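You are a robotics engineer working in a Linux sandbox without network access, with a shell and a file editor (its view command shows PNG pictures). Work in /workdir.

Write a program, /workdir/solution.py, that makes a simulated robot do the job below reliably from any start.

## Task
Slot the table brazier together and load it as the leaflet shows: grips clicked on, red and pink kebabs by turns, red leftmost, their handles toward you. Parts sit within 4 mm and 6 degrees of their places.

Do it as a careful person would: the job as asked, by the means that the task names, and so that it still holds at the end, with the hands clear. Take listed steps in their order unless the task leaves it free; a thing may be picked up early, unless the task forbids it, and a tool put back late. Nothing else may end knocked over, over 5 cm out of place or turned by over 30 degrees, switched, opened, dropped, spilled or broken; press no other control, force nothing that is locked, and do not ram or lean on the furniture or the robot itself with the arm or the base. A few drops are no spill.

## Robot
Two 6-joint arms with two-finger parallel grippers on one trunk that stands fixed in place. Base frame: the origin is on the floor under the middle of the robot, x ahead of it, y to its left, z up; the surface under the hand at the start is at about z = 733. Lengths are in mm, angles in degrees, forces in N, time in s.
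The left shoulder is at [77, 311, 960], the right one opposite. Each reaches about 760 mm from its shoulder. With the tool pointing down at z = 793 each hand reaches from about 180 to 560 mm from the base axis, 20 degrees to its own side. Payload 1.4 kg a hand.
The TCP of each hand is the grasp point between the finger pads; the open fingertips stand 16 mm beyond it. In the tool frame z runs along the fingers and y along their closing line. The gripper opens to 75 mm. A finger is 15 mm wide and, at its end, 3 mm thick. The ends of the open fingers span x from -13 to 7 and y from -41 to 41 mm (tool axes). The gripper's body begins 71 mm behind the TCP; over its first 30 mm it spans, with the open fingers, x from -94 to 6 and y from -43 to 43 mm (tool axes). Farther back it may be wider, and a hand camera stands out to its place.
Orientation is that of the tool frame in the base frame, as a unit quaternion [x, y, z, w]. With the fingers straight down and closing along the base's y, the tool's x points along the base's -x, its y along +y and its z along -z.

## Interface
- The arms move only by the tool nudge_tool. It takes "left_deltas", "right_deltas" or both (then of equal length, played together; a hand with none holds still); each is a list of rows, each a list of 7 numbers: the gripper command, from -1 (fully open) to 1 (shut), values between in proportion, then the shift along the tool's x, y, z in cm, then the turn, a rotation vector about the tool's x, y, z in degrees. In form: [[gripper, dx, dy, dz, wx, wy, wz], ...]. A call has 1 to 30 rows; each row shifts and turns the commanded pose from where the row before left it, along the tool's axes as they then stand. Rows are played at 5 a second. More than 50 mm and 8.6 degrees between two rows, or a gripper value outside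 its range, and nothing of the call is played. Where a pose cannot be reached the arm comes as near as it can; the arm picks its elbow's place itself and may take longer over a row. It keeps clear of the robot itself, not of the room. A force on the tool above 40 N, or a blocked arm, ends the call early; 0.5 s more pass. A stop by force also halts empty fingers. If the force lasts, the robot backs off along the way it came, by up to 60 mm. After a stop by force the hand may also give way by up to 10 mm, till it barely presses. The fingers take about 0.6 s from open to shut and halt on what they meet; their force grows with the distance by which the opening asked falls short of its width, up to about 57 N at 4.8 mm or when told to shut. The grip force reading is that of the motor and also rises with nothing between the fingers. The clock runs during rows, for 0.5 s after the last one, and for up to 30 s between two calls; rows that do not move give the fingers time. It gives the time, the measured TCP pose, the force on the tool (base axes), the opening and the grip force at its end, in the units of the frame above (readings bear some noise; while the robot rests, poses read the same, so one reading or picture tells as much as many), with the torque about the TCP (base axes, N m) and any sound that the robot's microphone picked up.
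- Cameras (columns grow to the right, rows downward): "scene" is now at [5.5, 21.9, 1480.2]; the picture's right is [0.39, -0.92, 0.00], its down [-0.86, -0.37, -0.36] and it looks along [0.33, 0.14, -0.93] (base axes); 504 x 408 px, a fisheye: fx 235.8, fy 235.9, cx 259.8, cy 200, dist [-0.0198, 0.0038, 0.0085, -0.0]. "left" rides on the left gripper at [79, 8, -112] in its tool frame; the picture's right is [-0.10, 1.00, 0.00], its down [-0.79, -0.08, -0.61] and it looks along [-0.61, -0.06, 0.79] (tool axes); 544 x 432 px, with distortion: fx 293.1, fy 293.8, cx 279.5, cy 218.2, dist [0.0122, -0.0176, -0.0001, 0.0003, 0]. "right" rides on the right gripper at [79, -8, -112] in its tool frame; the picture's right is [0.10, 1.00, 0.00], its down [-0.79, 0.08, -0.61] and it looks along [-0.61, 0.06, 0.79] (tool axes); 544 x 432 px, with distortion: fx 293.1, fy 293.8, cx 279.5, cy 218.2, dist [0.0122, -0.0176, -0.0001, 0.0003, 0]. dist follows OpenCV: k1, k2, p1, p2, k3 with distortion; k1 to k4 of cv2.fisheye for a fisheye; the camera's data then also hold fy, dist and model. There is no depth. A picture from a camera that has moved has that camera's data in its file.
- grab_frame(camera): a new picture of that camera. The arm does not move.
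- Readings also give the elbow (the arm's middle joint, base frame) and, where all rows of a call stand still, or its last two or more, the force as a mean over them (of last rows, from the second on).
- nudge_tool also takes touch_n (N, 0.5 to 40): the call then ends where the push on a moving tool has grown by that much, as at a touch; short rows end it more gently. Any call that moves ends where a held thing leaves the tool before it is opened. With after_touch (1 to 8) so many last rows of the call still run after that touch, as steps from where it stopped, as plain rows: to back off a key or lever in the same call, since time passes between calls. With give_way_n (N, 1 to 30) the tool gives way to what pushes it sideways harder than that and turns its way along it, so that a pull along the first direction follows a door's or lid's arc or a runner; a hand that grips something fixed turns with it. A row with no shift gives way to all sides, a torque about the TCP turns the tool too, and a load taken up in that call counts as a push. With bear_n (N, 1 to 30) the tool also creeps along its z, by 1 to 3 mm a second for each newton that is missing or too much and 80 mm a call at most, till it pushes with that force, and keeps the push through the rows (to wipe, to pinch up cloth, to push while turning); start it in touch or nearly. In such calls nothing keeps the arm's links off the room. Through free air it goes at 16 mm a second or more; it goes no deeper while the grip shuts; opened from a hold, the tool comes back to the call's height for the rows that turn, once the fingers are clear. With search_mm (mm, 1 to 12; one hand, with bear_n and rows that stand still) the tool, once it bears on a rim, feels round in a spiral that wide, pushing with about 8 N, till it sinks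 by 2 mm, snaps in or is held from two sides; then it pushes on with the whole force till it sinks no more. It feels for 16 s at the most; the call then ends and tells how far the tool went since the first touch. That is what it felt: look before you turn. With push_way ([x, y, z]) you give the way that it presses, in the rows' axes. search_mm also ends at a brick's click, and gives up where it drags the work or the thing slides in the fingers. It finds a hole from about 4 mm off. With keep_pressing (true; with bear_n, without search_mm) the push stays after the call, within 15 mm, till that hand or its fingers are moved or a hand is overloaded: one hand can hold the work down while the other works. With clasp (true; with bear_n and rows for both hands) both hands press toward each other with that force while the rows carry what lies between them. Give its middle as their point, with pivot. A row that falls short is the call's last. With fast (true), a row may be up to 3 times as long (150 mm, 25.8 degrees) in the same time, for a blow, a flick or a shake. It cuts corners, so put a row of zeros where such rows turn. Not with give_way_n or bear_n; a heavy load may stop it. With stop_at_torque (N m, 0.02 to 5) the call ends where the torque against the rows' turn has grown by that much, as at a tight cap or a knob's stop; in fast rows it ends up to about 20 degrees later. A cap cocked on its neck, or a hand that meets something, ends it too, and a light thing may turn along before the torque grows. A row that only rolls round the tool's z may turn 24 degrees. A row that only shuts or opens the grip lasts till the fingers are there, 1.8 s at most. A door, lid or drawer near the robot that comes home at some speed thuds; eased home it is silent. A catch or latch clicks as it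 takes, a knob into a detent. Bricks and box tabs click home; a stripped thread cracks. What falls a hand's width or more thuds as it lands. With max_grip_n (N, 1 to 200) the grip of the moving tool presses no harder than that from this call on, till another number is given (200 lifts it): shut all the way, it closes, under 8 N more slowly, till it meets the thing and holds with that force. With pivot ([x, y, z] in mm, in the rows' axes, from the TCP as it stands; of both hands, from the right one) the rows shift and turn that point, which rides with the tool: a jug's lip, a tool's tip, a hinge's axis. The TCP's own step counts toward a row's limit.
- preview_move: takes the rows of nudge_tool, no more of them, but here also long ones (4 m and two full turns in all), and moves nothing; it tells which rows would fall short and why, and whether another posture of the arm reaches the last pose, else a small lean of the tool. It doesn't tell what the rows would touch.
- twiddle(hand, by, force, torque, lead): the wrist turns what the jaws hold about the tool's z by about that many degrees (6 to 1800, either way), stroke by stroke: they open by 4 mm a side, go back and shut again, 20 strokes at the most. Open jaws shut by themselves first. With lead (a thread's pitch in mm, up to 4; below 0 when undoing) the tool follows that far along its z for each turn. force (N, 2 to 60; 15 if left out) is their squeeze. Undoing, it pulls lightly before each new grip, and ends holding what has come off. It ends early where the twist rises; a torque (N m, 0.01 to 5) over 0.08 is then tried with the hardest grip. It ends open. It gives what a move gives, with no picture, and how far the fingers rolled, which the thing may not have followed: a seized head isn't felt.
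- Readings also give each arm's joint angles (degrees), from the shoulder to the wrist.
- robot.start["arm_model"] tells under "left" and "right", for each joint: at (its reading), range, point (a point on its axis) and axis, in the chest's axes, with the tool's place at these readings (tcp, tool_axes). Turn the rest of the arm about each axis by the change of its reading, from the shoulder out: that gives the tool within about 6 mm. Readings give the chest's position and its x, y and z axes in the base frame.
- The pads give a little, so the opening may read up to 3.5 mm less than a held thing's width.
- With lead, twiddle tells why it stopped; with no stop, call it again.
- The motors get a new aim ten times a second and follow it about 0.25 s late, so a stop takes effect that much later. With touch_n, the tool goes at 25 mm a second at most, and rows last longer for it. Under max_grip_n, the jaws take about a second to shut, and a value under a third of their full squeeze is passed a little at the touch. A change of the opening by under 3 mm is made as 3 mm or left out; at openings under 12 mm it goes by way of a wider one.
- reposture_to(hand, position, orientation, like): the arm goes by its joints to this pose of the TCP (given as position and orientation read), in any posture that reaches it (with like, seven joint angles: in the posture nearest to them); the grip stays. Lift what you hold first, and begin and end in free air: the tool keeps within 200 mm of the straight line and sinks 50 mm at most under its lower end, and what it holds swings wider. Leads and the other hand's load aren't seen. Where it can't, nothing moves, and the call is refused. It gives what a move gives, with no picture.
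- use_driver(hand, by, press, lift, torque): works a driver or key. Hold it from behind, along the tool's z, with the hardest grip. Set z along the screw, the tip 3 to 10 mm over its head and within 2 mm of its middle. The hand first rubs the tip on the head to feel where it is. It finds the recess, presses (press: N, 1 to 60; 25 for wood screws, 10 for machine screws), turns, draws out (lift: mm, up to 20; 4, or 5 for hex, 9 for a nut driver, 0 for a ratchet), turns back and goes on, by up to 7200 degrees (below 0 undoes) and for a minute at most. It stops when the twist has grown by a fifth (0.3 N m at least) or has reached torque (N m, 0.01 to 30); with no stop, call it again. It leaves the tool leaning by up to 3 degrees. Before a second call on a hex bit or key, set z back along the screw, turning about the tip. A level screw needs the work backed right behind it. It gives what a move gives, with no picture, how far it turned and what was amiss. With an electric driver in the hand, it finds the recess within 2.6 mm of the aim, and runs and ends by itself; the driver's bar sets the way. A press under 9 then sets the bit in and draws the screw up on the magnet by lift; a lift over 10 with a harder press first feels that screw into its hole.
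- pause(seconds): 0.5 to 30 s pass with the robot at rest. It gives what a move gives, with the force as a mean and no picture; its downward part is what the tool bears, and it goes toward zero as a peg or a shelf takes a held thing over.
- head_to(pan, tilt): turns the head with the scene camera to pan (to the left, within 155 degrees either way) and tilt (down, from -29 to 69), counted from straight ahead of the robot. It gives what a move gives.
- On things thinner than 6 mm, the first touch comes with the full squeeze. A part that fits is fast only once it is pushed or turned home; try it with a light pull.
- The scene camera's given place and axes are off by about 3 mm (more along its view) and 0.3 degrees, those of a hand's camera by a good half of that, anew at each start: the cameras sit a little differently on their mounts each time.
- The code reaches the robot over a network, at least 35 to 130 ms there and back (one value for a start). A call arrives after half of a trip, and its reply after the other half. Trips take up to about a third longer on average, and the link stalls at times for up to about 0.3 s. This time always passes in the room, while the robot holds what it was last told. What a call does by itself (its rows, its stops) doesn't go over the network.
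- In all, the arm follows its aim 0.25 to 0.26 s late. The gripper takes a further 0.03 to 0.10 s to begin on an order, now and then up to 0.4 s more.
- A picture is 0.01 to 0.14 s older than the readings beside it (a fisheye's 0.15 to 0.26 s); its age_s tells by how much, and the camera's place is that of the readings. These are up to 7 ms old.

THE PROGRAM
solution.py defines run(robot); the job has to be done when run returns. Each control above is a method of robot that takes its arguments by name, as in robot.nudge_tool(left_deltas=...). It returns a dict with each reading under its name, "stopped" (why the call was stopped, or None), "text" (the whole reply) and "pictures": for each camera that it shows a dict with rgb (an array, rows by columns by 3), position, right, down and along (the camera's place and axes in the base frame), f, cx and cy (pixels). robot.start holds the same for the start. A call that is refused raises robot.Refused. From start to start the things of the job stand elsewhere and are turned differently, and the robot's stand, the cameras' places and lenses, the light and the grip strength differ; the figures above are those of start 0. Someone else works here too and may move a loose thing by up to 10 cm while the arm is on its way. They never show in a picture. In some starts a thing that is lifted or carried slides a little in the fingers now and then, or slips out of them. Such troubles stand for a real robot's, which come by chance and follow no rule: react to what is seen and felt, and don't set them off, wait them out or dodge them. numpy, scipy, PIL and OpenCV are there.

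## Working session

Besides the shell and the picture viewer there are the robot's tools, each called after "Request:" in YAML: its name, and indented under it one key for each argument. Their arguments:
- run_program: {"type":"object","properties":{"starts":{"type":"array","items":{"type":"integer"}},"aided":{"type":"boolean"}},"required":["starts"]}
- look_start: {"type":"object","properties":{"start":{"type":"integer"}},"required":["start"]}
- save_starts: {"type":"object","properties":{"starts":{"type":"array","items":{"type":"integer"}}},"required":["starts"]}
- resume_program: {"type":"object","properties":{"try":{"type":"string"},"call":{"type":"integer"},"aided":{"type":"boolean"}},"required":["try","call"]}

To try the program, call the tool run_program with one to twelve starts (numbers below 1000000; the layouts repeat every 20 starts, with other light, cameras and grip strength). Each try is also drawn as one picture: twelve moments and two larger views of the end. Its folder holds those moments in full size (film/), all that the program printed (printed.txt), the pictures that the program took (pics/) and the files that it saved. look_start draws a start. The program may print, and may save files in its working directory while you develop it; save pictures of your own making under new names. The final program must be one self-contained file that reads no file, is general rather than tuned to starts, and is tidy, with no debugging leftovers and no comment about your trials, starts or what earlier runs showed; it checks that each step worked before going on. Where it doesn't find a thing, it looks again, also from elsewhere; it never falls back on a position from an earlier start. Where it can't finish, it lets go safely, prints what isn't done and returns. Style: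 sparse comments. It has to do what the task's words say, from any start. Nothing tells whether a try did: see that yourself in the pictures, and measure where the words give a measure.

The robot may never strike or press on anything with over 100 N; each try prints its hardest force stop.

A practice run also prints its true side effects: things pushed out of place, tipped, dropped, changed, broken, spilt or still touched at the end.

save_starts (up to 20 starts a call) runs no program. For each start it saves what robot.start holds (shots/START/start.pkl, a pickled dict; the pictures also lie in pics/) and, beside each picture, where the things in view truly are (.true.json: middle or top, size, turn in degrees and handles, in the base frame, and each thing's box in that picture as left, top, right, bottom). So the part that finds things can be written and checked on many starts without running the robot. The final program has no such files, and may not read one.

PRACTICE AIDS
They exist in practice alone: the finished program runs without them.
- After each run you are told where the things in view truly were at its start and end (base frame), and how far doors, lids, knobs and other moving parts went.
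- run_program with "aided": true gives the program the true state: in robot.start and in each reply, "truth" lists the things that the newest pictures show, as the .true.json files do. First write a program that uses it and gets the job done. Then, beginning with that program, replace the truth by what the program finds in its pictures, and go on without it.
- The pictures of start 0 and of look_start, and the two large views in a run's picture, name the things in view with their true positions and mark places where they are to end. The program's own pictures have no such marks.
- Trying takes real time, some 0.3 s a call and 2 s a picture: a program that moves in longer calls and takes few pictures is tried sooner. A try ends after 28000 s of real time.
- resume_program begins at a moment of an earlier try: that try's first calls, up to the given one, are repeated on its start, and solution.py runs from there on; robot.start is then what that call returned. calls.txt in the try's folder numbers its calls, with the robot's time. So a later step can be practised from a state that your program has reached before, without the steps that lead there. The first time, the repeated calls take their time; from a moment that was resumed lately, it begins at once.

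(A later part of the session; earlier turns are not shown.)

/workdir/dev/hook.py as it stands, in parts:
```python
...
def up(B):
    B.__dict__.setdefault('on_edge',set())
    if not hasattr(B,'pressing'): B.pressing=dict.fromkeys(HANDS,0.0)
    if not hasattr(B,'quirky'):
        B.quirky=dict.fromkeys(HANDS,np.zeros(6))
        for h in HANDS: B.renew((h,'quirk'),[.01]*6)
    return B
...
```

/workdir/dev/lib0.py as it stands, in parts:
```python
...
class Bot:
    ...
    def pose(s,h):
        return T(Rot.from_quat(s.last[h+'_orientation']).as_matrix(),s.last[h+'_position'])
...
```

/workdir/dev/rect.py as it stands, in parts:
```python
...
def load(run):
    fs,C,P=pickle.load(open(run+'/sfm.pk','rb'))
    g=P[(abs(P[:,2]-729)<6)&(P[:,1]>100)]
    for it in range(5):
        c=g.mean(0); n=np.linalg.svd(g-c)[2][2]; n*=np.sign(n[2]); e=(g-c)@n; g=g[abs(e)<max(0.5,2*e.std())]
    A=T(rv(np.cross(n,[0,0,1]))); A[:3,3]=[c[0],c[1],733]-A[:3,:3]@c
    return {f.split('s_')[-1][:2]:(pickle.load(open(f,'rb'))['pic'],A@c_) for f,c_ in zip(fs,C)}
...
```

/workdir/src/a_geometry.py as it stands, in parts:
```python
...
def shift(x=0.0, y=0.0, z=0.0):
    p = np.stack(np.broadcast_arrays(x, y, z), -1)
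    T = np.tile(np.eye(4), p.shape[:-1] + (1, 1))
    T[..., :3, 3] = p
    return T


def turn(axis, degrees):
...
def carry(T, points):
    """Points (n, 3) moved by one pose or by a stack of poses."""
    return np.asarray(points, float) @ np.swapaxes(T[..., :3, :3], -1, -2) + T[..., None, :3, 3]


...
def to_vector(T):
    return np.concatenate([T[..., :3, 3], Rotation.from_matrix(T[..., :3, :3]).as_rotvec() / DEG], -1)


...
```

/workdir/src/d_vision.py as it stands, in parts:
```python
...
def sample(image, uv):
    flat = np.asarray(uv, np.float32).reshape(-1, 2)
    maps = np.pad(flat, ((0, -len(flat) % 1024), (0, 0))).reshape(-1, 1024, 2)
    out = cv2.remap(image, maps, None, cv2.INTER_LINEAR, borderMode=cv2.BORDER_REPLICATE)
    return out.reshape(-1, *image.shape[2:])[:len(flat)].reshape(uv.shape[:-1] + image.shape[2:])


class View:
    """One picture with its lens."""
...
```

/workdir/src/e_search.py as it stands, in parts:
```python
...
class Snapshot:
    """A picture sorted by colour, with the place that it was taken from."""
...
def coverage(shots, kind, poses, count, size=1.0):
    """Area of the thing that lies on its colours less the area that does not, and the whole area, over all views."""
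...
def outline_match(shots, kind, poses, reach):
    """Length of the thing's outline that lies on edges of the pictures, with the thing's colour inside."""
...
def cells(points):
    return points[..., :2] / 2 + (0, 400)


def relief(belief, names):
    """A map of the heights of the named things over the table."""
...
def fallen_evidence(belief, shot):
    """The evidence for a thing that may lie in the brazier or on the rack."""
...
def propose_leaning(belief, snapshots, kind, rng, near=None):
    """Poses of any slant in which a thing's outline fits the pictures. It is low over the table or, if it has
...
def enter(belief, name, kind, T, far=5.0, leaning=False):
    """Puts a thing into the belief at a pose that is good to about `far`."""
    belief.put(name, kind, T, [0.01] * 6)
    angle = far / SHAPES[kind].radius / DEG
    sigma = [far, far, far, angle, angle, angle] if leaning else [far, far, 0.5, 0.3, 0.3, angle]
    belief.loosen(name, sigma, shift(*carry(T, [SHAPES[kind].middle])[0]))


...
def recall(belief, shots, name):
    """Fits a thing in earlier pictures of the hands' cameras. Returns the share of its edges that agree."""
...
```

Request:
run_program:
  starts: [233,234,235,236,237,238,239,240,241,242]
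  aided: true

```text
start 233: the program ran to its end; ended at 1085 s after 566 calls; force stops 0; side effects: none; picture: runs/064_start233/film.png
truly, at the start (base frame, mm): brazier base middle [493.0, 84.0, 747.0], turned -91.0 degrees; brazier end plate middle [484.0, 408.0, 801.0], turned 87.0 degrees; notched side plate middle [390.0, 430.0, 776.0], turned -90.0 degrees; brazier end plate middle [690.0, 450.0, 744.0], turned -127.0 degrees; notched side plate middle [445.0, 430.0, 776.0], turned -90.0 degrees; coal grate middle [263.0, 472.0, 749.0], turned -86.0 degrees; charcoal briquette middle [304.0, 217.0, 749.0], turned -64.0 degrees; charcoal briquette middle [312.0, -7.0, 749.0], turned 77.0 degrees; lamb cube kebab middle [471.0, -147.0, 751.0], turned -84.0 degrees; minced kebab middle [481.0, -240.0, 751.0], turned -84.0 degrees; lamb cube kebab middle [476.0, -194.0, 751.0], turned -84.0 degrees; minced kebab middle [494.0, -381.0, 751.0], turned -84.0 degrees; lamb cube kebab middle [490.0, -334.0, 751.0], turned -84.0 degrees; minced kebab middle [485.0, -287.0, 751.0], turned -84.0 degrees; wooden carrying grip middle [231.0, -12.0, 739.0], turned 81.0 degrees; wooden carrying grip middle [278.0, -148.0, 746.0], turned -64.0 degrees
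truly, at the end (base frame, mm): brazier base middle [480.0, 73.0, 747.0], turned -91.0 degrees; brazier end plate middle [482.0, 194.0, 803.0], turned -1.0 degrees; notched side plate middle [414.0, 74.0, 808.0], turned 89.0 degrees; brazier end plate middle [476.0, -49.0, 804.0], turned -1.0 degrees; notched side plate middle [544.0, 72.0, 808.0], turned 89.0 degrees; coal grate middle [480.0, 73.0, 791.0], turned -91.0 degrees; charcoal briquette middle [480.0, 141.0, 795.0], turned -91.0 degrees; charcoal briquette middle [478.0, 5.0, 795.0], turned 89.0 degrees; lamb cube kebab middle [449.0, 169.0, 839.0], turned -91.0 degrees; minced kebab middle [446.0, 55.0, 839.0], turned -91.0 degrees; lamb cube kebab middle [443.0, 17.0, 839.0], turned -91.0 degrees; minced kebab middle [447.0, 130.0, 839.0], turned -91.0 degrees; lamb cube kebab middle [446.0, 93.0, 839.0], turned -91.0 degrees; minced kebab middle [440.0, -21.0, 839.0], turned -91.0 degrees; wooden carrying grip middle [476.0, -49.0, 863.0], turned 179.0 degrees; wooden carrying grip middle [482.0, 194.0, 863.0], turned -1.0 degrees
setback: side_plate2 has slipped out of the fingers
the brazier is assembled and loaded

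start 234: the program ran to its end; ended at 892 s after 482 calls; force stops 0; side effects: none; picture: runs/064_start234/film.png
truly, at the start (base frame, mm): brazier base middle [507.0, 110.0, 747.0], turned -88.0 degrees; brazier end plate middle [550.0, 430.0, 801.0], turned -90.0 degrees; notched side plate middle [440.0, 430.0, 776.0], turned -90.0 degrees; brazier end plate middle [605.0, 430.0, 801.0], turned -90.0 degrees; notched side plate middle [495.0, 430.0, 776.0], turned -90.0 degrees; coal grate middle [337.0, 403.0, 749.0], turned -88.0 degrees; charcoal briquette middle [317.0, 172.0, 749.0], turned 111.0 degrees; charcoal briquette middle [330.0, -14.0, 749.0], turned 30.0 degrees; lamb cube kebab middle [495.0, -148.0, 751.0], turned -92.0 degrees; minced kebab middle [492.0, -242.0, 751.0], turned -92.0 degrees; lamb cube kebab middle [493.0, -195.0, 751.0], turned -92.0 degrees; minced kebab middle [488.0, -383.0, 751.0], turned -92.0 degrees; lamb cube kebab middle [489.0, -336.0, 751.0], turned -92.0 degrees; minced kebab middle [491.0, -289.0, 751.0], turned -92.0 degrees; wooden carrying grip middle [304.0, -167.0, 739.0], turned 66.0 degrees; wooden carrying grip middle [281.0, -275.0, 746.0], turned -63.0 degrees
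truly, at the end (base frame, mm): brazier base middle [500.0, 90.0, 747.0], turned -82.0 degrees; brazier end plate middle [483.0, 211.0, 803.0], turned 8.0 degrees; notched side plate middle [436.0, 81.0, 808.0], turned 98.0 degrees; brazier end plate middle [517.0, -31.0, 803.0], turned -172.0 degrees; notched side plate middle [564.0, 99.0, 808.0], turned 98.0 degrees; coal grate middle [500.0, 91.0, 791.0], turned -82.0 degrees; charcoal briquette middle [492.0, 157.0, 795.0], turned 98.0 degrees; charcoal briquette middle [509.0, 24.0, 795.0], turned -82.0 degrees; lamb cube kebab middle [454.0, 179.0, 839.0], turned -82.0 degrees; minced kebab middle [461.0, 142.0, 839.0], turned -82.0 degrees; lamb cube kebab middle [461.0, 104.0, 839.0], turned -82.0 degrees; minced kebab middle [479.0, -8.0, 839.0], turned -82.0 degrees; lamb cube kebab middle [473.0, 29.0, 839.0], turned -82.0 degrees; minced kebab middle [469.0, 66.0, 839.0], turned -82.0 degrees; wooden carrying grip middle [517.0, -30.0, 863.0], turned -172.0 degrees; wooden carrying grip middle [483.0, 211.0, 863.0], turned 8.0 degrees
the brazier is assembled and loaded

start 235: the program ran to its end; ended at 1069 s after 591 calls; force stops 0; side effects: none; picture: runs/064_start235/film.png
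truly, at the start (base frame, mm): brazier base middle [516.0, 77.0, 747.0], turned -172.0 degrees; brazier end plate middle [550.0, 380.0, 801.0], turned -90.0 degrees; notched side plate middle [440.0, 380.0, 776.0], turned -90.0 degrees; brazier end plate middle [681.0, 407.0, 744.0], turned -63.0 degrees; notched side plate middle [495.0, 380.0, 776.0], turned -90.0 degrees; coal grate middle [327.0, 332.0, 749.0], turned 90.0 degrees; charcoal briquette middle [292.0, 134.0, 749.0], turned 95.0 degrees; charcoal briquette middle [303.0, -223.0, 749.0], turned 88.0 degrees; lamb cube kebab middle [487.0, -159.0, 751.0], turned -74.0 degrees; minced kebab middle [513.0, -250.0, 751.0], turned -74.0 degrees; lamb cube kebab middle [500.0, -205.0, 751.0], turned -74.0 degrees; minced kebab middle [551.0, -386.0, 751.0], turned -74.0 degrees; lamb cube kebab middle [539.0, -340.0, 751.0], turned -74.0 degrees; minced kebab middle [526.0, -295.0, 751.0], turned -74.0 degrees; wooden carrying grip middle [285.0, -68.0, 739.0], turned -127.0 degrees; wooden carrying grip middle [264.0, -321.0, 746.0], turned -91.0 degrees
truly, at the end (base frame, mm): brazier base middle [507.0, 59.0, 747.0], turned -83.0 degrees; brazier end plate middle [493.0, 180.0, 803.0], turned -173.0 degrees; notched side plate middle [442.0, 51.0, 808.0], turned 96.0 degrees; brazier end plate middle [520.0, -62.0, 804.0], turned 7.0 degrees; notched side plate middle [571.0, 66.0, 808.0], turned 97.0 degrees; coal grate middle [507.0, 60.0, 791.0], turned 96.0 degrees; charcoal briquette middle [499.0, 126.0, 795.0], turned 97.0 degrees; charcoal briquette middle [515.0, -6.0, 795.0], turned 97.0 degrees; lamb cube kebab middle [478.0, -2.0, 839.0], turned -84.0 degrees; minced kebab middle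 [475.0, 36.0, 839.0], turned -84.0 degrees; lamb cube kebab middle [471.0, 73.0, 839.0], turned -83.0 degrees; minced kebab middle [467.0, 111.0, 839.0], turned -83.0 degrees; lamb cube kebab middle [464.0, 150.0, 839.0], turned -84.0 degrees; minced kebab middle [485.0, -40.0, 839.0], turned -83.0 degrees; wooden carrying grip middle [493.0, 180.0, 863.0], turned -173.0 degrees; wooden carrying grip middle [520.0, -62.0, 863.0], turned 6.0 degrees
pink_kebab3 does not sit right
the brazier is assembled and loaded

start 236: the program ran to its end; ended at 933 s after 507 calls; force stops 0; side effects: none; picture: runs/064_start236/film.png
truly, at the start (base frame, mm): brazier base middle [531.0, 50.0, 747.0], turned -94.0 degrees; brazier end plate middle [663.0, 389.0, 749.0], turned 91.0 degrees; notched side plate middle [440.0, 380.0, 776.0], turned -90.0 degrees; brazier end plate middle [620.0, 495.0, 759.0], turned -89.0 degrees; notched side plate middle [495.0, 380.0, 776.0], turned -90.0 degrees; coal grate middle [322.0, 345.0, 749.0], turned -86.0 degrees; charcoal briquette middle [305.0, 74.0, 749.0], turned 28.0 degrees; charcoal briquette middle [359.0, -66.0, 749.0], turned -111.0 degrees; lamb cube kebab middle [493.0, -205.0, 751.0], turned -78.0 degrees; minced kebab middle [512.0, -297.0, 751.0], turned -78.0 degrees; lamb cube kebab middle [503.0, -251.0, 751.0], turned -78.0 degrees; minced kebab middle [540.0, -435.0, 751.0], turned -78.0 degrees; lamb cube kebab middle [531.0, -389.0, 751.0], turned -78.0 degrees; minced kebab middle [521.0, -343.0, 751.0], turned -78.0 degrees; wooden carrying grip middle [280.0, -121.0, 746.0], turned -99.0 degrees; wooden carrying grip middle [291.0, -287.0, 746.0], turned -64.0 degrees
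truly, at the end (base frame, mm): brazier base middle [497.0, 61.0, 747.0], turned -80.0 degrees; brazier end plate middle [518.0, -59.0, 803.0], turned 10.0 degrees; notched side plate middle [433.0, 50.0, 808.0], turned 100.0 degrees; brazier end plate middle [477.0, 182.0, 803.0], turned 10.0 degrees; notched side plate middle [562.0, 72.0, 808.0], turned 100.0 degrees; coal grate middle [498.0, 61.0, 791.0], turned -80.0 degrees; charcoal briquette middle [485.0, 128.0, 795.0], turned -80.0 degrees; charcoal briquette middle [508.0, -6.0, 795.0], turned -80.0 degrees; lamb cube kebab middle [460.0, 73.0, 839.0], turned -80.0 degrees; minced kebab middle [466.0, 37.0, 839.0], turned -80.0 degrees; lamb cube kebab middle [473.0, 0.0, 839.0], turned -80.0 degrees; minced kebab middle [451.0, 110.0, 839.0], turned -80.0 degrees; lamb cube kebab middle [447.0, 148.0, 839.0], turned -80.0 degrees; minced kebab middle [476.0, -38.0, 839.0], turned -80.0 degrees; wooden carrying grip middle [477.0, 181.0, 863.0], turned 10.0 degrees; wooden carrying grip middle [518.0, -59.0, 863.0], turned 10.0 degrees
the brazier is assembled and loaded

start 237: the program ran to its end; ended at 1320 s after 674 calls; force stops 0; side effects: none; picture: runs/064_start237/film.png
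truly, at the start (base frame, mm): brazier base middle [491.0, 90.0, 747.0], turned -86.0 degrees; brazier end plate middle [586.0, 415.0, 768.0], turned 89.0 degrees; notched side plate middle [390.0, 430.0, 776.0], turned -90.0 degrees; brazier end plate middle [666.0, 442.0, 744.0], turned -91.0 degrees; notched side plate middle [445.0, 430.0, 776.0], turned -90.0 degrees; coal grate middle [283.0, 458.0, 749.0], turned 71.0 degrees; charcoal briquette middle [303.0, 169.0, 749.0], turned 125.0 degrees; charcoal briquette middle [253.0, 55.0, 749.0], turned 5.0 degrees; lamb cube kebab middle [447.0, -130.0, 751.0], turned -90.0 degrees; minced kebab middle [447.0, -224.0, 751.0], turned -90.0 degrees; lamb cube kebab middle [447.0, -177.0, 751.0], turned -90.0 degrees; minced kebab middle [448.0, -365.0, 751.0], turned -90.0 degrees; lamb cube kebab middle [448.0, -318.0, 751.0], turned -90.0 degrees; minced kebab middle [448.0, -271.0, 751.0], turned -90.0 degrees; wooden carrying grip middle [240.0, -21.0, 739.0], turned 140.0 degrees; wooden carrying grip middle [241.0, -164.0, 739.0], turned 149.0 degrees
truly, at the end (base frame, mm): brazier base middle [485.0, 85.0, 747.0], turned -85.0 degrees; brazier end plate middle [477.0, 205.0, 804.0], turned 5.0 degrees; notched side plate middle [421.0, 79.0, 809.0], turned 94.0 degrees; brazier end plate middle [495.0, -37.0, 803.0], turned -175.0 degrees; notched side plate middle [551.0, 89.0, 809.0], turned 94.0 degrees; coal grate middle [485.0, 85.0, 791.0], turned 94.0 degrees; charcoal briquette middle [482.0, 153.0, 794.0], turned 94.0 degrees; charcoal briquette middle [491.0, 18.0, 795.0], turned -86.0 degrees; lamb cube kebab middle [445.0, 177.0, 839.0], turned -85.0 degrees; minced kebab middle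 [452.0, 63.0, 839.0], turned -86.0 degrees; lamb cube kebab middle [456.0, 25.0, 839.0], turned -86.0 degrees; minced kebab middle [447.0, 138.0, 839.0], turned -86.0 degrees; lamb cube kebab middle [449.0, 101.0, 839.0], turned -86.0 degrees; minced kebab middle [456.0, -14.0, 839.0], turned -86.0 degrees; wooden carrying grip middle [495.0, -37.0, 863.0], turned 4.0 degrees; wooden carrying grip middle [477.0, 204.0, 863.0], turned -176.0 degrees
setback: lost sight of grip2
setback: red_kebab1 has slipped out of the fingers
red_kebab3 does not sit right
the brazier is assembled and loaded

start 238: the program ran to its end; ended at 1071 s after 538 calls; force stops 0; side effects: none; picture: runs/064_start238/film.png
truly, at the start (base frame, mm): brazier base middle [562.0, 18.0, 747.0], turned -91.0 degrees; brazier end plate middle [600.0, 330.0, 801.0], turned -90.0 degrees; notched side plate middle [490.0, 330.0, 776.0], turned -90.0 degrees; brazier end plate middle [717.0, 358.0, 753.0], turned -88.0 degrees; notched side plate middle [545.0, 330.0, 776.0], turned -90.0 degrees; coal grate middle [369.0, 251.0, 749.0], turned -95.0 degrees; charcoal briquette middle [370.0, 94.0, 749.0], turned 175.0 degrees; charcoal briquette middle [379.0, -13.0, 749.0], turned -48.0 degrees; lamb cube kebab middle [528.0, -222.0, 751.0], turned -95.0 degrees; minced kebab middle [520.0, -316.0, 751.0], turned -95.0 degrees; lamb cube kebab middle [524.0, -269.0, 751.0], turned -95.0 degrees; minced kebab middle [508.0, -457.0, 751.0], turned -95.0 degrees; lamb cube kebab middle [512.0, -410.0, 751.0], turned -95.0 degrees; minced kebab middle [516.0, -363.0, 751.0], turned -95.0 degrees; wooden carrying grip middle [319.0, -190.0, 739.0], turned 95.0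 degrees; wooden carrying grip middle [328.0, -313.0, 746.0], turned -76.0 degrees
truly, at the end (base frame, mm): brazier base middle [461.0, 6.0, 747.0], turned -82.0 degrees; brazier end plate middle [444.0, 127.0, 803.0], turned -172.0 degrees; notched side plate middle [396.0, -3.0, 808.0], turned 98.0 degrees; brazier end plate middle [478.0, -114.0, 803.0], turned -172.0 degrees; notched side plate middle [525.0, 15.0, 808.0], turned 98.0 degrees; coal grate middle [461.0, 8.0, 791.0], turned -82.0 degrees; charcoal briquette middle [452.0, 74.0, 795.0], turned 98.0 degrees; charcoal briquette middle [469.0, -62.0, 795.0], turned 98.0 degrees; lamb cube kebab middle [433.0, -55.0, 839.0], turned -82.0 degrees; minced kebab middle [419.0, 58.0, 839.0], turned -83.0 degrees; lamb cube kebab middle [414.0, 96.0, 839.0], turned -82.0 degrees; minced kebab middle [438.0, -93.0, 839.0], turned -82.0 degrees; lamb cube kebab middle [422.0, 19.0, 839.0], turned -82.0 degrees; minced kebab middle [428.0, -17.0, 839.0], turned -83.0 degrees; wooden carrying grip middle [478.0, -114.0, 863.0], turned 8.0 degrees; wooden carrying grip middle [444.0, 127.0, 863.0], turned 7.0 degrees
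the brazier is assembled and loaded

start 239: the program ran to its end; ended at 1259 s after 644 calls; force stops 0; side effects: none; picture: runs/064_start239/film.png
truly, at the start (base frame, mm): brazier base middle [527.0, 58.0, 747.0], turned -93.0 degrees; brazier end plate middle [550.0, 380.0, 801.0], turned -90.0 degrees; notched side plate middle [440.0, 380.0, 776.0], turned -90.0 degrees; brazier end plate middle [688.0, 409.0, 744.0], turned -76.0 degrees; notched side plate middle [495.0, 380.0, 776.0], turned -90.0 degrees; coal grate middle [319.0, 430.0, 749.0], turned -88.0 degrees; charcoal briquette middle [360.0, -56.0, 749.0], turned 69.0 degrees; charcoal briquette middle [299.0, 97.0, 749.0], turned 174.0 degrees; lamb cube kebab middle [504.0, -218.0, 751.0], turned -84.0 degrees; minced kebab middle [514.0, -312.0, 751.0], turned -84.0 degrees; lamb cube kebab middle [509.0, -265.0, 751.0], turned -84.0 degrees; minced kebab middle [528.0, -452.0, 751.0], turned -84.0 degrees; lamb cube kebab middle [523.0, -405.0, 751.0], turned -84.0 degrees; minced kebab middle [519.0, -358.0, 751.0], turned -84.0 degrees; wooden carrying grip middle [308.0, -206.0, 739.0], turned 64.0 degrees; wooden carrying grip middle [273.0, -313.0, 746.0], turned -94.0 degrees
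truly, at the end (base frame, mm): brazier base middle [489.0, 41.0, 747.0], turned -88.0 degrees; brazier end plate middle [485.0, 163.0, 803.0], turned -178.0 degrees; notched side plate middle [423.0, 39.0, 809.0], turned 92.0 degrees; brazier end plate middle [492.0, -80.0, 804.0], turned 2.0 degrees; notched side plate middle [554.0, 43.0, 809.0], turned 92.0 degrees; coal grate middle [483.0, 40.0, 791.0], turned -88.0 degrees; charcoal briquette middle [487.0, 108.0, 795.0], turned 92.0 degrees; charcoal briquette middle [491.0, -26.0, 794.0], turned 92.0 degrees; lamb cube kebab middle [455.0, -16.0, 839.0], turned -88.0 degrees; minced kebab middle [453.0, 96.0, 839.0], turned -88.0 degrees; lamb cube kebab middle [454.0, 59.0, 839.0], turned -89.0 degrees; minced kebab middle [455.0, -55.0, 839.0], turned -88.0 degrees; lamb cube kebab middle [451.0, 134.0, 839.0], turned -88.0 degrees; minced kebab middle [455.0, 21.0, 839.0], turned -89.0 degrees; wooden carrying grip middle [492.0, -79.0, 863.0], turned 2.0 degrees; wooden carrying grip middle [485.0, 162.0, 863.0], turned 1.0 degrees
setback: grate has slipped out of the fingers
grate does not sit right
grate does not sit right
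the brazier is assembled and loaded

start 240: the program ran to its end; ended at 949 s after 311 calls; force stops 0; side effects: none; picture: runs/064_start240/film.png
truly, at the start (base frame, mm): brazier base middle [517.0, 102.0, 747.0], turned -98.0 degrees; brazier end plate middle [729.0, 313.0, 762.0], turned 85.0 degrees; notched side plate middle [440.0, 430.0, 776.0], turned -90.0 degrees; brazier end plate middle [605.0, 430.0, 801.0], turned -90.0 degrees; notched side plate middle [495.0, 430.0, 776.0], turned -90.0 degrees; coal grate middle [313.0, 433.0, 749.0], turned 81.0 degrees; charcoal briquette middle [309.0, 244.0, 749.0], turned 134.0 degrees; charcoal briquette middle [319.0, -65.0, 749.0], turned 107.0 degrees; lamb cube kebab middle [556.0, -162.0, 751.0], turned -100.0 degrees; minced kebab middle [539.0, -255.0, 751.0], turned -100.0 degrees; lamb cube kebab middle [547.0, -208.0, 751.0], turned -100.0 degrees; minced kebab middle [513.0, -393.0, 751.0], turned -100.0 degrees; lamb cube kebab middle [522.0, -347.0, 751.0], turned -100.0 degrees; minced kebab middle [530.0, -301.0, 751.0], turned -100.0 degrees; wooden carrying grip middle [314.0, -158.0, 739.0], turned 44.0 degrees; wooden carrying grip middle [310.0, -246.0, 739.0], turned 115.0 degrees
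truly, at the end (base frame, mm): brazier base middle [489.0, 81.0, 747.0], turned -88.0 degrees; brazier end plate middle [494.0, -41.0, 804.0], turned 2.0 degrees; notched side plate middle [467.0, 414.0, 776.0], turned -90.0 degrees; brazier end plate middle [484.0, 203.0, 804.0], turned -178.0 degrees; notched side plate middle [498.0, 430.0, 776.0], turned -90.0 degrees; coal grate middle [313.0, 433.0, 749.0], turned 81.0 degrees; charcoal briquette middle [309.0, 244.0, 749.0], turned 134.0 degrees; charcoal briquette middle [319.0, -65.0, 749.0], turned 107.0 degrees; lamb cube kebab middle [556.0, -162.0, 751.0], turned -100.0 degrees; minced kebab middle [539.0, -255.0, 751.0], turned -100.0 degrees; lamb cube kebab middle [547.0, -208.0, 751.0], turned -100.0 degrees; minced kebab middle [513.0, -393.0, 751.0], turned -100.0 degrees; lamb cube kebab middle [522.0, -347.0, 751.0], turned -100.0 degrees; minced kebab middle [530.0, -301.0, 751.0], turned -100.0 degrees; wooden carrying grip middle [314.0, -158.0, 739.0], turned 44.0 degrees; wooden carrying grip middle [310.0, -246.0, 739.0], turned 115.0 degrees
setback: side_plate1 has slipped out of the fingers
setback: missed side_plate2
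setback: missed side_plate2
setback: missed side_plate2
setback: missed side_plate2
setback: missed side_plate2
setback: missed side_plate2
setback: missed side_plate2
not done: grate, side_plate1, side_plate2, red_kebab1, red_kebab2, red_kebab3, pink_kebab1, pink_kebab2, pink_kebab3, briquette1, briquette2, grip1, grip2

start 241: the program ran to its end; ended at 1214 s after 640 calls; force stops 0; side effects: none; picture: runs/064_start241/film.png
truly, at the start (base frame, mm): brazier base middle [561.0, -34.0, 747.0], turned 95.0 degrees; brazier end plate middle [550.0, 280.0, 801.0], turned -90.0 degrees; notched side plate middle [440.0, 280.0, 776.0], turned -90.0 degrees; brazier end plate middle [642.0, 371.0, 745.0], turned -62.0 degrees; notched side plate middle [495.0, 280.0, 776.0], turned -90.0 degrees; coal grate middle [350.0, 221.0, 749.0], turned -89.0 degrees; charcoal briquette middle [336.0, -72.0, 749.0], turned 138.0 degrees; charcoal briquette middle [283.0, -157.0, 749.0], turned -166.0 degrees; lamb cube kebab middle [503.0, -303.0, 751.0], turned -83.0 degrees; minced kebab middle [515.0, -397.0, 751.0], turned -83.0 degrees; lamb cube kebab middle [509.0, -350.0, 751.0], turned -83.0 degrees; minced kebab middle [532.0, -537.0, 751.0], turned -83.0 degrees; lamb cube kebab middle [526.0, -490.0, 751.0], turned -83.0 degrees; minced kebab middle [520.0, -443.0, 751.0], turned -83.0 degrees; wooden carrying grip middle [376.0, -173.0, 739.0], turned -2.0 degrees; wooden carrying grip middle [323.0, -462.0, 746.0], turned -102.0 degrees
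truly, at the end (base frame, mm): brazier base middle [466.0, -64.0, 747.0], turned 89.0 degrees; brazier end plate middle [468.0, 57.0, 803.0], turned 179.0 degrees; notched side plate middle [402.0, -64.0, 808.0], turned -91.0 degrees; brazier end plate middle [465.0, -186.0, 803.0], turned -1.0 degrees; notched side plate middle [531.0, -65.0, 808.0], turned -91.0 degrees; coal grate middle [466.0, -62.0, 791.0], turned -91.0 degrees; charcoal briquette middle [467.0, 4.0, 795.0], turned -91.0 degrees; charcoal briquette middle [466.0, -133.0, 795.0], turned -91.0 degrees; lamb cube kebab middle [433.0, 31.0, 839.0], turned -91.0 degrees; minced kebab middle [432.0, -7.0, 839.0], turned -90.0 degrees; lamb cube kebab middle [432.0, -45.0, 839.0], turned -90.0 degrees; minced kebab middle [430.0, -160.0, 839.0], turned -91.0 degrees; lamb cube kebab middle [430.0, -121.0, 839.0], turned -91.0 degrees; minced kebab middle [431.0, -83.0, 839.0], turned -91.0 degrees; wooden carrying grip middle [465.0, -186.0, 863.0], turned -1.0 degrees; wooden carrying grip middle [468.0, 57.0, 863.0], turned -1.0 degrees
setback: lost sight of grate
setback: grate does not reach the table
the brazier is assembled and loaded

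start 242: the program did not end by itself; ended at 99 s after 40 calls; force stops 0; side effects: none; picture: runs/064_start242/film.png
truly, at the start (base frame, mm): brazier base middle [454.0, 22.0, 747.0], turned -91.0 degrees; brazier end plate middle [500.0, 330.0, 801.0], turned -90.0 degrees; notched side plate middle [390.0, 330.0, 776.0], turned -90.0 degrees; brazier end plate middle [630.0, 291.0, 750.0], turned 16.0 degrees; notched side plate middle [445.0, 330.0, 776.0], turned -90.0 degrees; coal grate middle [290.0, 341.0, 749.0], turned 95.0 degrees; charcoal briquette middle [255.0, -1.0, 749.0], turned -130.0 degrees; charcoal briquette middle [251.0, -118.0, 749.0], turned 87.0 degrees; lamb cube kebab middle [434.0, -199.0, 751.0], turned -84.0 degrees; minced kebab middle [444.0, -293.0, 751.0], turned -84.0 degrees; lamb cube kebab middle [439.0, -246.0, 751.0], turned -84.0 degrees; minced kebab middle [458.0, -433.0, 751.0], turned -84.0 degrees; lamb cube kebab middle [453.0, -386.0, 751.0], turned -84.0 degrees; minced kebab middle [449.0, -340.0, 751.0], turned -84.0 degrees; wooden carrying grip middle [236.0, -213.0, 739.0], turned -39.0 degrees; wooden carrying grip middle [243.0, -406.0, 746.0], turned -109.0 degrees
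truly, at the end (base frame, mm): brazier base middle [454.0, 22.0, 747.0], turned -91.0 degrees; brazier end plate middle [500.0, 330.0, 801.0], turned -90.0 degrees; notched side plate middle [390.0, 330.0, 776.0], turned -90.0 degrees; brazier end plate middle [630.0, 291.0, 750.0], turned 16.0 degrees; notched side plate middle [445.0, 330.0, 776.0], turned -90.0 degrees; coal grate middle [290.0, 341.0, 749.0], turned 95.0 degrees; charcoal briquette middle [255.0, -1.0, 749.0], turned -130.0 degrees; charcoal briquette middle [251.0, -118.0, 749.0], turned 87.0 degrees; lamb cube kebab middle [434.0, -199.0, 751.0], turned -84.0 degrees; minced kebab middle [444.0, -293.0, 751.0], turned -84.0 degrees; lamb cube kebab middle [439.0, -246.0, 751.0], turned -84.0 degrees; minced kebab middle [458.0, -433.0, 751.0], turned -84.0 degrees; lamb cube kebab middle [453.0, -386.0, 751.0], turned -84.0 degrees; minced kebab middle [449.0, -340.0, 751.0], turned -84.0 degrees; wooden carrying grip middle [236.0, -213.0, 739.0], turned -39.0 degrees; wooden carrying grip middle [243.0, -406.0, 746.0], turned -109.0 degrees
```

```bash
cd /workdir; ls -la runs/064_start242 | head -20; tail -5 runs/064_start242/dev.log | cut -c1-200; cat runs/064_start242/printed.txt; tail -3 runs/064_start242/calls.txt; df -h /workdir | tail -1; free -m; cd dev; python3 lg.py 064_start240 0 2000 -p | awk '/side_plate1/{f=1} f' | cut -c1-250 | head -50
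```

```text
total 25192
drwxr-xr-x   5 agent agent     4096 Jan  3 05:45 .
drwxr-xr-x 165 agent agent     4096 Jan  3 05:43 ..
-rw-r--r--   1 agent agent      824 Jan  1  1970 calls.txt
-rw-r--r--   1 agent agent 24371997 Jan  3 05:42 ck0.pk
-rw-r--r--   1 agent agent     1144 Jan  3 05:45 dev.log
drwxr-xr-x   2 agent agent     4096 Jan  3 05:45 film
-rw-r--r--   1 agent agent  1214844 Jan  1  1970 film.png
-rw-r--r--   1 agent agent   165400 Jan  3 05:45 log.pkl
drwxr-xr-x   2 agent agent     4096 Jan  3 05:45 obs
drwxr-xr-x   2 agent agent     4096 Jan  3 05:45 pics
-rw-r--r--   1 agent agent        0 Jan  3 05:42 printed.txt
-rw-r--r--   1 agent agent     3019 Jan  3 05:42 solution.py
  [29] L G:31/100/0.5 S2:52/84/0.4 S1:44/79/0.8 B:18/89/0.4 Q2:15/95/0.5 r3:13/76/0.6
  [34] L B:25/88/1.2 G:16/92/0.8 r3:16/79/0.2 S2:28/83/0.4
  [36] L S2:31/84/2.2
  [38] L S2:30/76/0.8
  [40] L G:19/71/0.9 S2:39/87/1.9 S1:32/68/0.7 B:9/94/0.6
38 91.5 s grab_frame
39 98.7 s nudge_tool
40 98.8 s grab_frame
/dev/vda        252G   18G   64G  23% /
               total        used        free      shared  buff/cache   available
Mem:            3984         336        3679          13         186        3648
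Swap:              0           0           0
  choose ('left', 'side_plate1') flat [0.9 0. 60.9 179.4 0. -14.1] 0.7
  [128] L G:133/84/2.0 S2:51/90/1.4 S1*:61/85/0.7
  at grasp [-0.7 0.7 -0. ]
  closed 2.8 [0.4 0.3 -0.1 -0. 0.1 -0.3]
  [134] L G:133/87/2.4 S2:57/89/0.7 S1*:37/94/0.2
  in hand 2.8 [-0.2 -0. -0.2 0. -0.1 0.1]
CK 134 E1 clock 286 t=528
  put side_plate1 left ('side_plate', 0) [0.4 inf]
  !! f_motion.Setback: side_plate1 has slipped out of the fingers carry_on:34 carry_on:311 put:36 put:240 go:266 travel:257 follow:221 play:50 play:33
  doubt {'left'} 0.62 0.63 False 0.25 [-0.1 0. -0. -0.1 0.1 0. ]
  doubt {'left'} 0.62 0.64 False 1.0 [-0.1 0.1 -0.1 -0.1 0.1 0.1]
  [145] L G:129/67/1.7 Q2:20/98/0.3 S2:30/15/0.7
  doubt {'left'} 0.6 0.62 False 0.25 [0. 0. -0. -0. -0. -0.]
  doubt {'left'} 0.6 0.69 False 1.0 [0.1 0.1 -0.1 0. -0.1 0. ]
  [147] L G:35/97/0.2 E2:35/79/0.9 S2:46/5/0.4 B:15/98/0.4
  doubt {'left'} 0.68 0.68 False 0.25 [0.2 -0. -0. -0.1 0. -0. ]
  doubt {'left'} 0.68 0.68 False 1.0 [0.2 -0.1 0. -0.2 0. -0.1]
  [149] L G:120/71/2.0 Q2:13/98/0.6 S2:32/45/1.4
  fallen side_plate1 [450.2 398.6 898.1] 3 [440. 432. 738. -3. 3. -90.] 0.20 [446. 412. 827. 125. -125. -9.] 0.44 [446. 436. 833. 123. -122. -3.] 0.43 [449. 422. 768. 80. -
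  doubt {'left'} 0.68 0.68 False 0.25 [-0. 0. -0. -0.1 0. 0.1]
  doubt {'left'} 0.68 0.74 False 1.0 [0.2 -0.1 0.1 -0.2 -0.2 0.3]
  [151] L G:62/85/1.2 Q2:15/95/1.0 S2:27/3/0.3 B:8/100/0.1
  doubt {'left'} 0.69 0.69 False 0.25 [0.1 -0. -0. -0. 0.1 0. ]
  doubt {'left'} 0.69 0.71 False 1.0 [0.1 -0.2 0.2 -0.1 0.1 0. ]
  [153] L G:125/80/1.5 Q2:17/94/0.4 S2:32/6/0.2 E2:10/95/0.7
  fallen side_plate1 [450.2 398.6 898.1] 5 [434. 429. 734. 5. -4. -90.] 0.30 [440. 401. 758. -14. -11. 89.] 0.25 [464. 395. 761. 80. -80. -62.] 0.19 [459. 392. 788. 69. -88
CK 153 E1 clock 342 t=643
  choose ('left', 'side_plate2') flat [1.9 0. 60.7 177.8 0. -28.2] 1.1
  [156] L G:84/82/1.4 S2*:59/82/1.1
  at grasp [-3.8 -1.5 5.8]
  !! f_motion.Setback: missed side_plate2 fetch:350 pick:108 seize:20 seize:103
  [170] L G:130/81/1.5 S2:32/55/0.5
  doubt {'left'} 0.67 0.67 False 0.25 [-0.1 0. 0. -0. -0.1 -0. ]
  doubt {'left'} 0.67 0.68 False 1.0 [0. 0. 0.1 -0.1 -0.2 0. ]
  [172] L G:45/92/1.9 S2:49/40/0.3 E2:16/78/0.3
  [174] L G:115/84/1.9 Q2:14/95/0.6 S2:24/60/0.5 B:8/89/0.3
  fallen side_plate1 [450.2 398.6 898.1] 3 [441. 434. 725. 2. -1. -90.] 0.26 [439. 432. 829. 126. -126. 1.] 0.32 [441. 413. 754. 5. 3. -90.] 0.26 [439. 431. 831. -125. 125.
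  doubt {'left'} 0.66 0.67 False 0.25 [-0.1 -0. -0. 0. 0.1 0. ]
  doubt {'left'} 0.66 0.67 False 1.0 [-0.3 0. -0.1 0.2 0.3 -0.1]
  [176] L G:117/66/1.0 Q2:12/92/0.7 S2:29/52/0.5
  doubt {'left'} 0.63 0.64 False 0.25 [-0.1 0. -0. -0. -0. 0. ]
  doubt {'left'} 0.63 0.63 False 1.0 [-0. -0. -0. -0.1 -0.1 0.1]
  [178] L G:28/88/1.0 S2:49/44/0.6 B:6/92/0.3
  fallen side_plate1 [450.2 398.6 898.1] 5 [439. 432. 742. 0. -2. -90.] 0.28 [436. 400. 843. -125. 125. -1.] 0.47 [434. 434. 831. -125. 125. -4.] 0.40 [434. 381. 833. -125.
CK 178 E1 clock 438 t=767
  choose ('left', 'side_plate2') flat [-0.9 0. 60.9 0. 171. 0. ] 1.3
  [181] L G:108/86/2.5 Q2:18/93/1.0 S2*:58/99/4.8
  at grasp [-4.9 0.3 4.4]
  !! f_motion.Setback: missed side_plate2 fetch:350 pick:108 seize:20 seize:103
  [194] L G:114/91/1.5 S2:36/36/0.4
```

View /workdir/runs/064_start240/film.png

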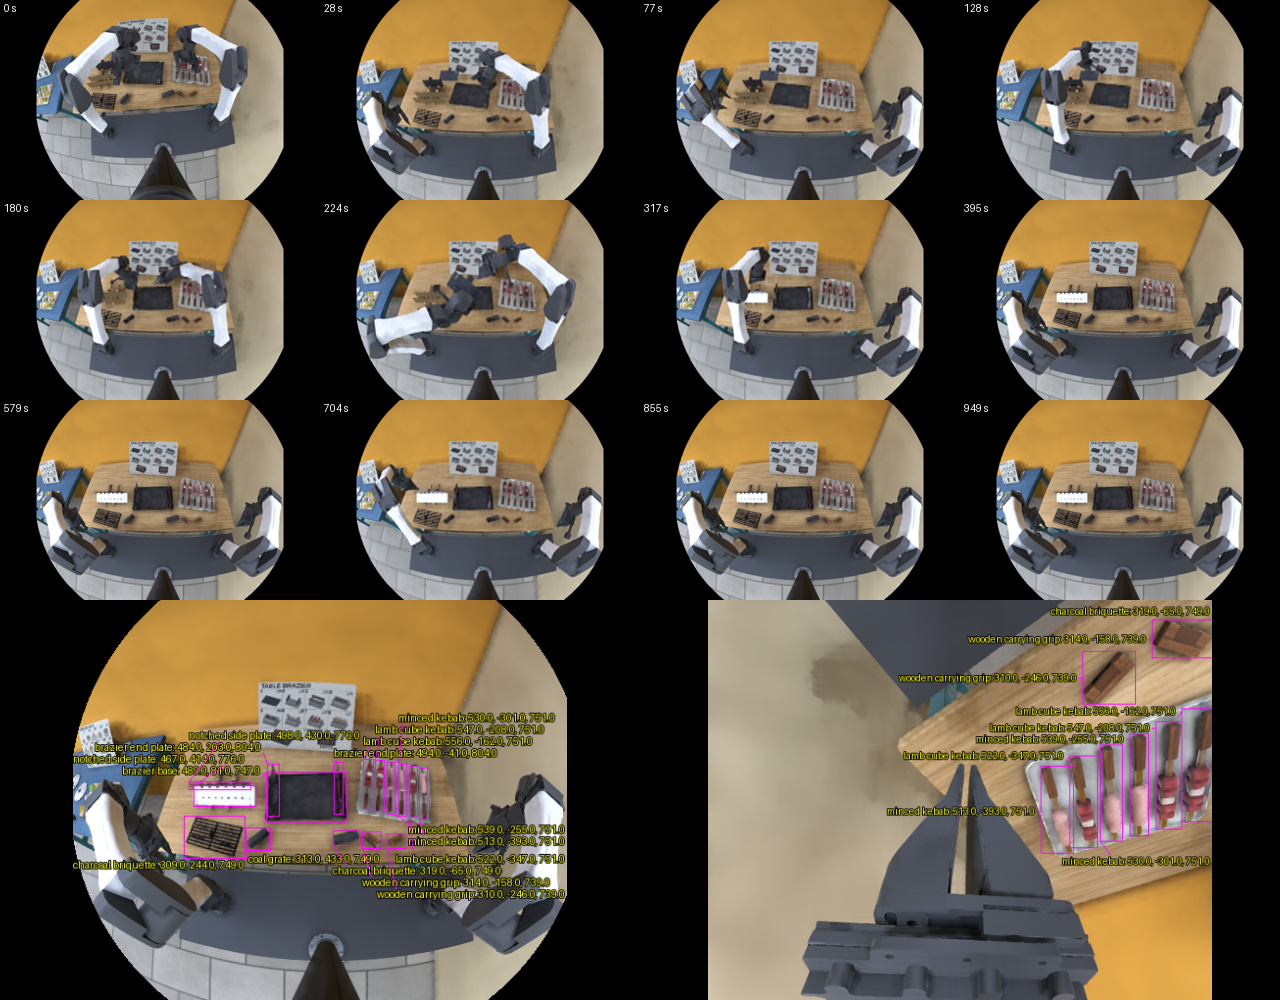

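View /workdir/v/o.png

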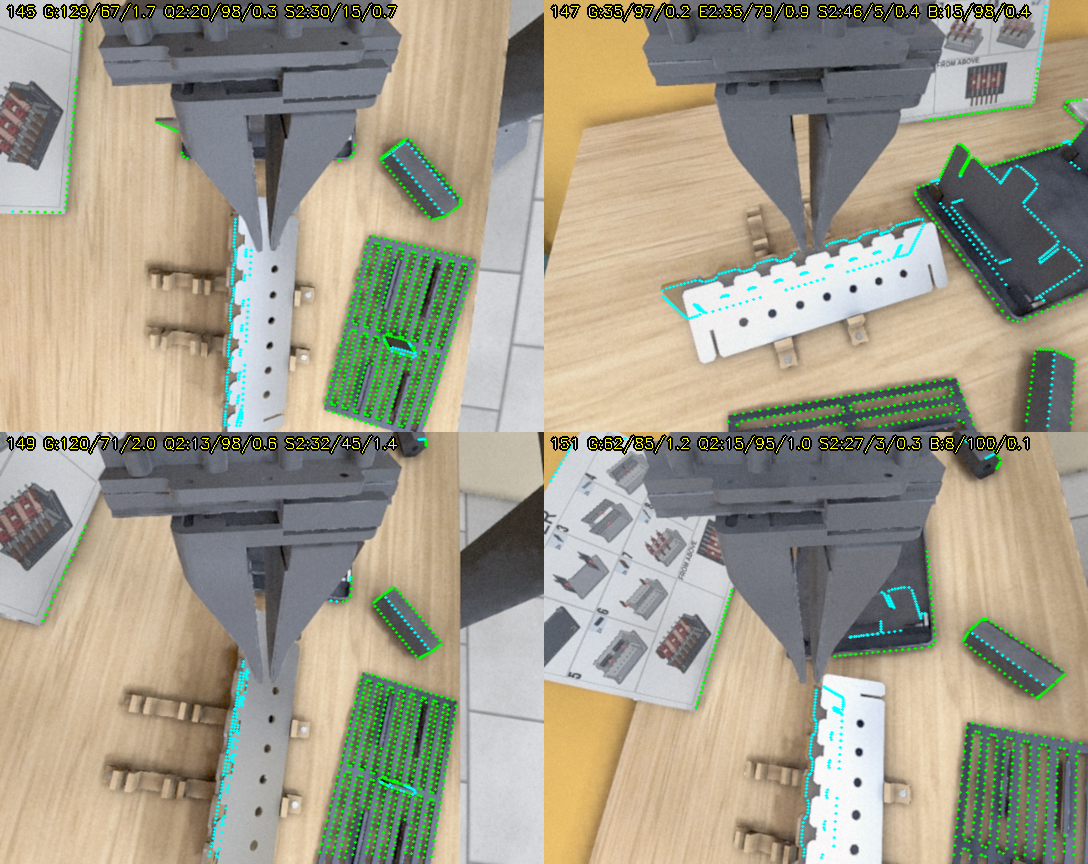

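```bash
cd /workdir/dev; grep -l "place_leaning" t*.py | tr '\n' ' '; ls /workdir/runs | awk -F_ '{print $1}' | uniq | tr '\n' ' '; grep -l "fallen side_plate" ../runs/*/dev.log; sed -n '/^def true_pose/,/^def /p' *.py | head -30; cat > t80.py <<'EOF'
from mock import *
from j_job import *
import hook, e_search, resource
np.set_printoptions(precision=2,suppress=True,linewidth=170)
def case(run,ns):
    shots=[]
    for n in ns:
        c,pic,before,after,txt=pickle.load(open(f'/workdir/runs/{run}/obs/{n}.pk','rb')); B=hook.up(after)
        shots.append(Snapshot(B,View(c,pic)))
    return B,shots
if __name__=='__main__':
    B,shots=case('064_start240',(145,147,149,151,153))
    kind='side_plate'
    print(resource.getrusage(0).ru_maxrss/1e3)
    for s in (1,-1):
        W=shift(467,414,776)@turn('z',-90)@turn('x',52*s)@shift(z=-37.5)
        t=copy.deepcopy(B); enter(t,'side_plate1',kind,W,5,True); a=recall(t,shots,'side_plate1'); print(s,a,to_vector(inv(W)@t.pose('side_plate1')))
        if a>0.6: T=t.pose('side_plate1')
    for k in (3,5):
        ev=[(s,fallen_evidence(B,s)) for s in shots[:k]]
        heights=relief(B,set(B.things)-{'leaflet'}); X=carry(T,SHAPES[kind].skin)
        print('low',(X[...,2]-TABLE-np.maximum(sample(heights,cells(X))-5,0)).min())
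        P=propose_leaning(B,shots[:k],kind,np.random.default_rng(0),np.array([450,398,898.]))[:4]
        P=np.array([T,*P])
        print('fill',np.divide(*coverage(ev,kind,P,120)),'outline',outline_match(ev,kind,P,2),outline_match(ev,kind,P,10))
        print([to_vector(inv(T)@p).round() for p in P[1:]])
        print(resource.getrusage(0).ru_maxrss/1e3)
EOF
python3 t80.py
```

```text
t51.py 002 003 004 005 007 008 009 010 011 012 013 014 015 016 017 018 019 020 021 022 023 024 025 026 027 028 029 030 031 032 033 034 035 036 037 038 039 040 041 042 043 044 045 046 047 048 049 050 051 052 053 054 055 056 057 058 059 060 061 062 063 064 ../runs/046_start62/dev.log
../runs/048_start82/dev.log
../runs/050_start82/dev.log
../runs/054_start61/dev.log
../runs/054_start63/dev.log
../runs/054_start64/dev.log
../runs/054_start69/dev.log
../runs/054_start71/dev.log
../runs/054_start72/dev.log
../runs/054_start74/dev.log
../runs/054_start88/dev.log
../runs/055_start211/dev.log
../runs/059_start221/dev.log
../runs/064_start233/dev.log
../runs/064_start240/dev.log
def true_pose(t):
    k=KIND[t['name']]; T=shift(*t['centre'])@turn('z',t['yaw'])@turn('x',t['tilt'])
    if 'kebab' in k: T=T@turn('z',90)
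    return k,T@shift(*-SHAPES[k].middle)
import sys,os; sys.path[:0]=['/workdir/src','/workdir/dev']
import traceback
from j_job import *
from hook import *
notes(); watch(Watcher)
RESUME=None
STEPS=999
DROPS={}
TOPPLE={}
OFFSET={}
UNTIL=99
class Dev(Job):
    steps=0; doom=None; tested=set(); dice=np.random.default_rng(int(os.getcwd().split('start')[-1])+1000*int(os.getcwd().split('/')[-1][:3]))
    def step(s):
        checkpoint(s,' '.join(map(short,list(s.placed)[-1:]))+f" clock {s.reply['clock']:.0f} "+(errs(s.belief,s.robot.truth) if s.robot.truth else ''))
        Dev.steps+=1
        if Dev.steps>STEPS or len(s.placed)>=UNTIL: raise KeyboardInterrupt
        return Job.step(s)
    def seize(s,hand,name,g):
        Dev.doom=None; Job.seize(s,hand,name,g)
        if name not in Dev.tested and Dev.dice.random()<DROPS.get(KINDS[name],0):
            Dev.doom=30. if Dev.dice.random()<0.3 else Dev.dice.uniform(80,380)
        Dev.tested.add(name)
    def carry_on(s,hand,name,due):
        if KINDS[name] in TOPPLE and s.belief.things[name].parent:
            ang=TOPPLE.pop(KINDS[name]); B=s.belief; sh=B.shape(name); local=inv(B.relative(name,hand)[0])
319.28
1 0.3037079704182854 [ 0.  0. -0.  0.  0.  0.]
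-1 0.7686903706541796 [-2.56  0.95  2.52 -0.36  0.14  0.28]
low -9.393261039112303
fill [0.59 0.91 0.9  0.97 0.83] outline [339.44 334.88 333.2  322.38 318.94] [260.93 429.56 426.59 458.34 427.24]
[array([  -8.,  -53.,   52., -134.,    2.,   -2.]), array([  13.,  -53.,   51., -134.,    1.,   -1.]), array([ 22., -11.,  30., 155., -18.,   1.]), array([ 5., -1., -0., 54.,  2.,  1.])]
513.008
low -9.393261039112303
fill [0.53 0.76 0.81 0.82 0.83] outline [543.8  554.93 515.79 505.65 505.09] [406.58 691.32 683.39 643.53 641.66]
[array([  26.,  -69.,   27.,    2., -147.,  -99.]), array([ 25., -81.,  33.,   6., 143.,  97.]), array([31.,  1., -2., 66., -3., -1.]), array([ 35.,  -5.,   2.,  -7., -97., 149.])]
556.308
```

```bash
cd /workdir/dev; cat t51.py; sed -n '/^def side_plate/,/^def /p' ../src/b_shapes.py | head -40; grep -n "rack" ../src/b_shapes.py | head
```

```text
from falls import *
C=cases()
for i in map(int,sys.argv[1:]):
    run,ns,name,near,_=C[i]; kind=name.rstrip('123'); shots=[]
    for n in ns:
        B,v=view_of(run,n); shots.append(Snapshot(B,v))
    tr=truth(C[i],B); t=time.time(); TRIALS.clear()
    a=place_leaning(B,shots,name,kind,np.random.default_rng(int(os.environ.get('SEED',0))),near)
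    m=carry(B.pose(name),[SHAPES[kind].middle])[0]
    print(i,short(name),len(ns),tr and (tr['centre'],tr['yaw'],tr['tilt']),'BAD' if tr and norm(m-tr['centre'])>13 else 'ok',*[f"{carry(T,[SHAPES[kind].middle])[0].round()} {heading(T):.0f} z{T[2,2]:.1f} {a:.2f}" for T,a in TRIALS],f'{time.time()-t:.0f}s',sep='|')
def side_plate_shape():
    s = Shape()
    half = [(117, 0), (120, 3), (120, 30), (124, 30), (124, 3), (127, 0), (140, 0), (140, 71), (136, 75)]
    for x in NOTCHES[:2:-1]:
        half += [(x + 9, 75), (x + 6, NOTCH), (x - 6, NOTCH), (x - 9, 75)]
    s.prism(mirrored(half), (-1.5, 1.5), ANY, UPRIGHT)
    for x in range(-90, 91, 30):
        s.prism(circle(4.5, 8, x, 28)[::-1], (-1.5, 1.5), ANY, UPRIGHT)
    for xs, zs in [((-120, 120), (0, 30)), ((124, 140), (0, 30)), ((-140, -124), (0, 30)), ((-140, 140), (30, NOTCH))]:
        s.block(xs, (-1.5, 1.5), zs, ANY)
    for a, b in zip((-148,) + NOTCHES, NOTCHES + (148,)):
        s.block((a + 8, b - 8), (-1.5, 1.5), (NOTCH, 75), ANY)
    return s.finish()


def grate_shape():
202:def rack_shape():
220:              pink_kebab=kebab_shape(PINK, 11.9), tray=tray_shape(), rack=rack_shape(), leaflet=leaflet_shape())
```

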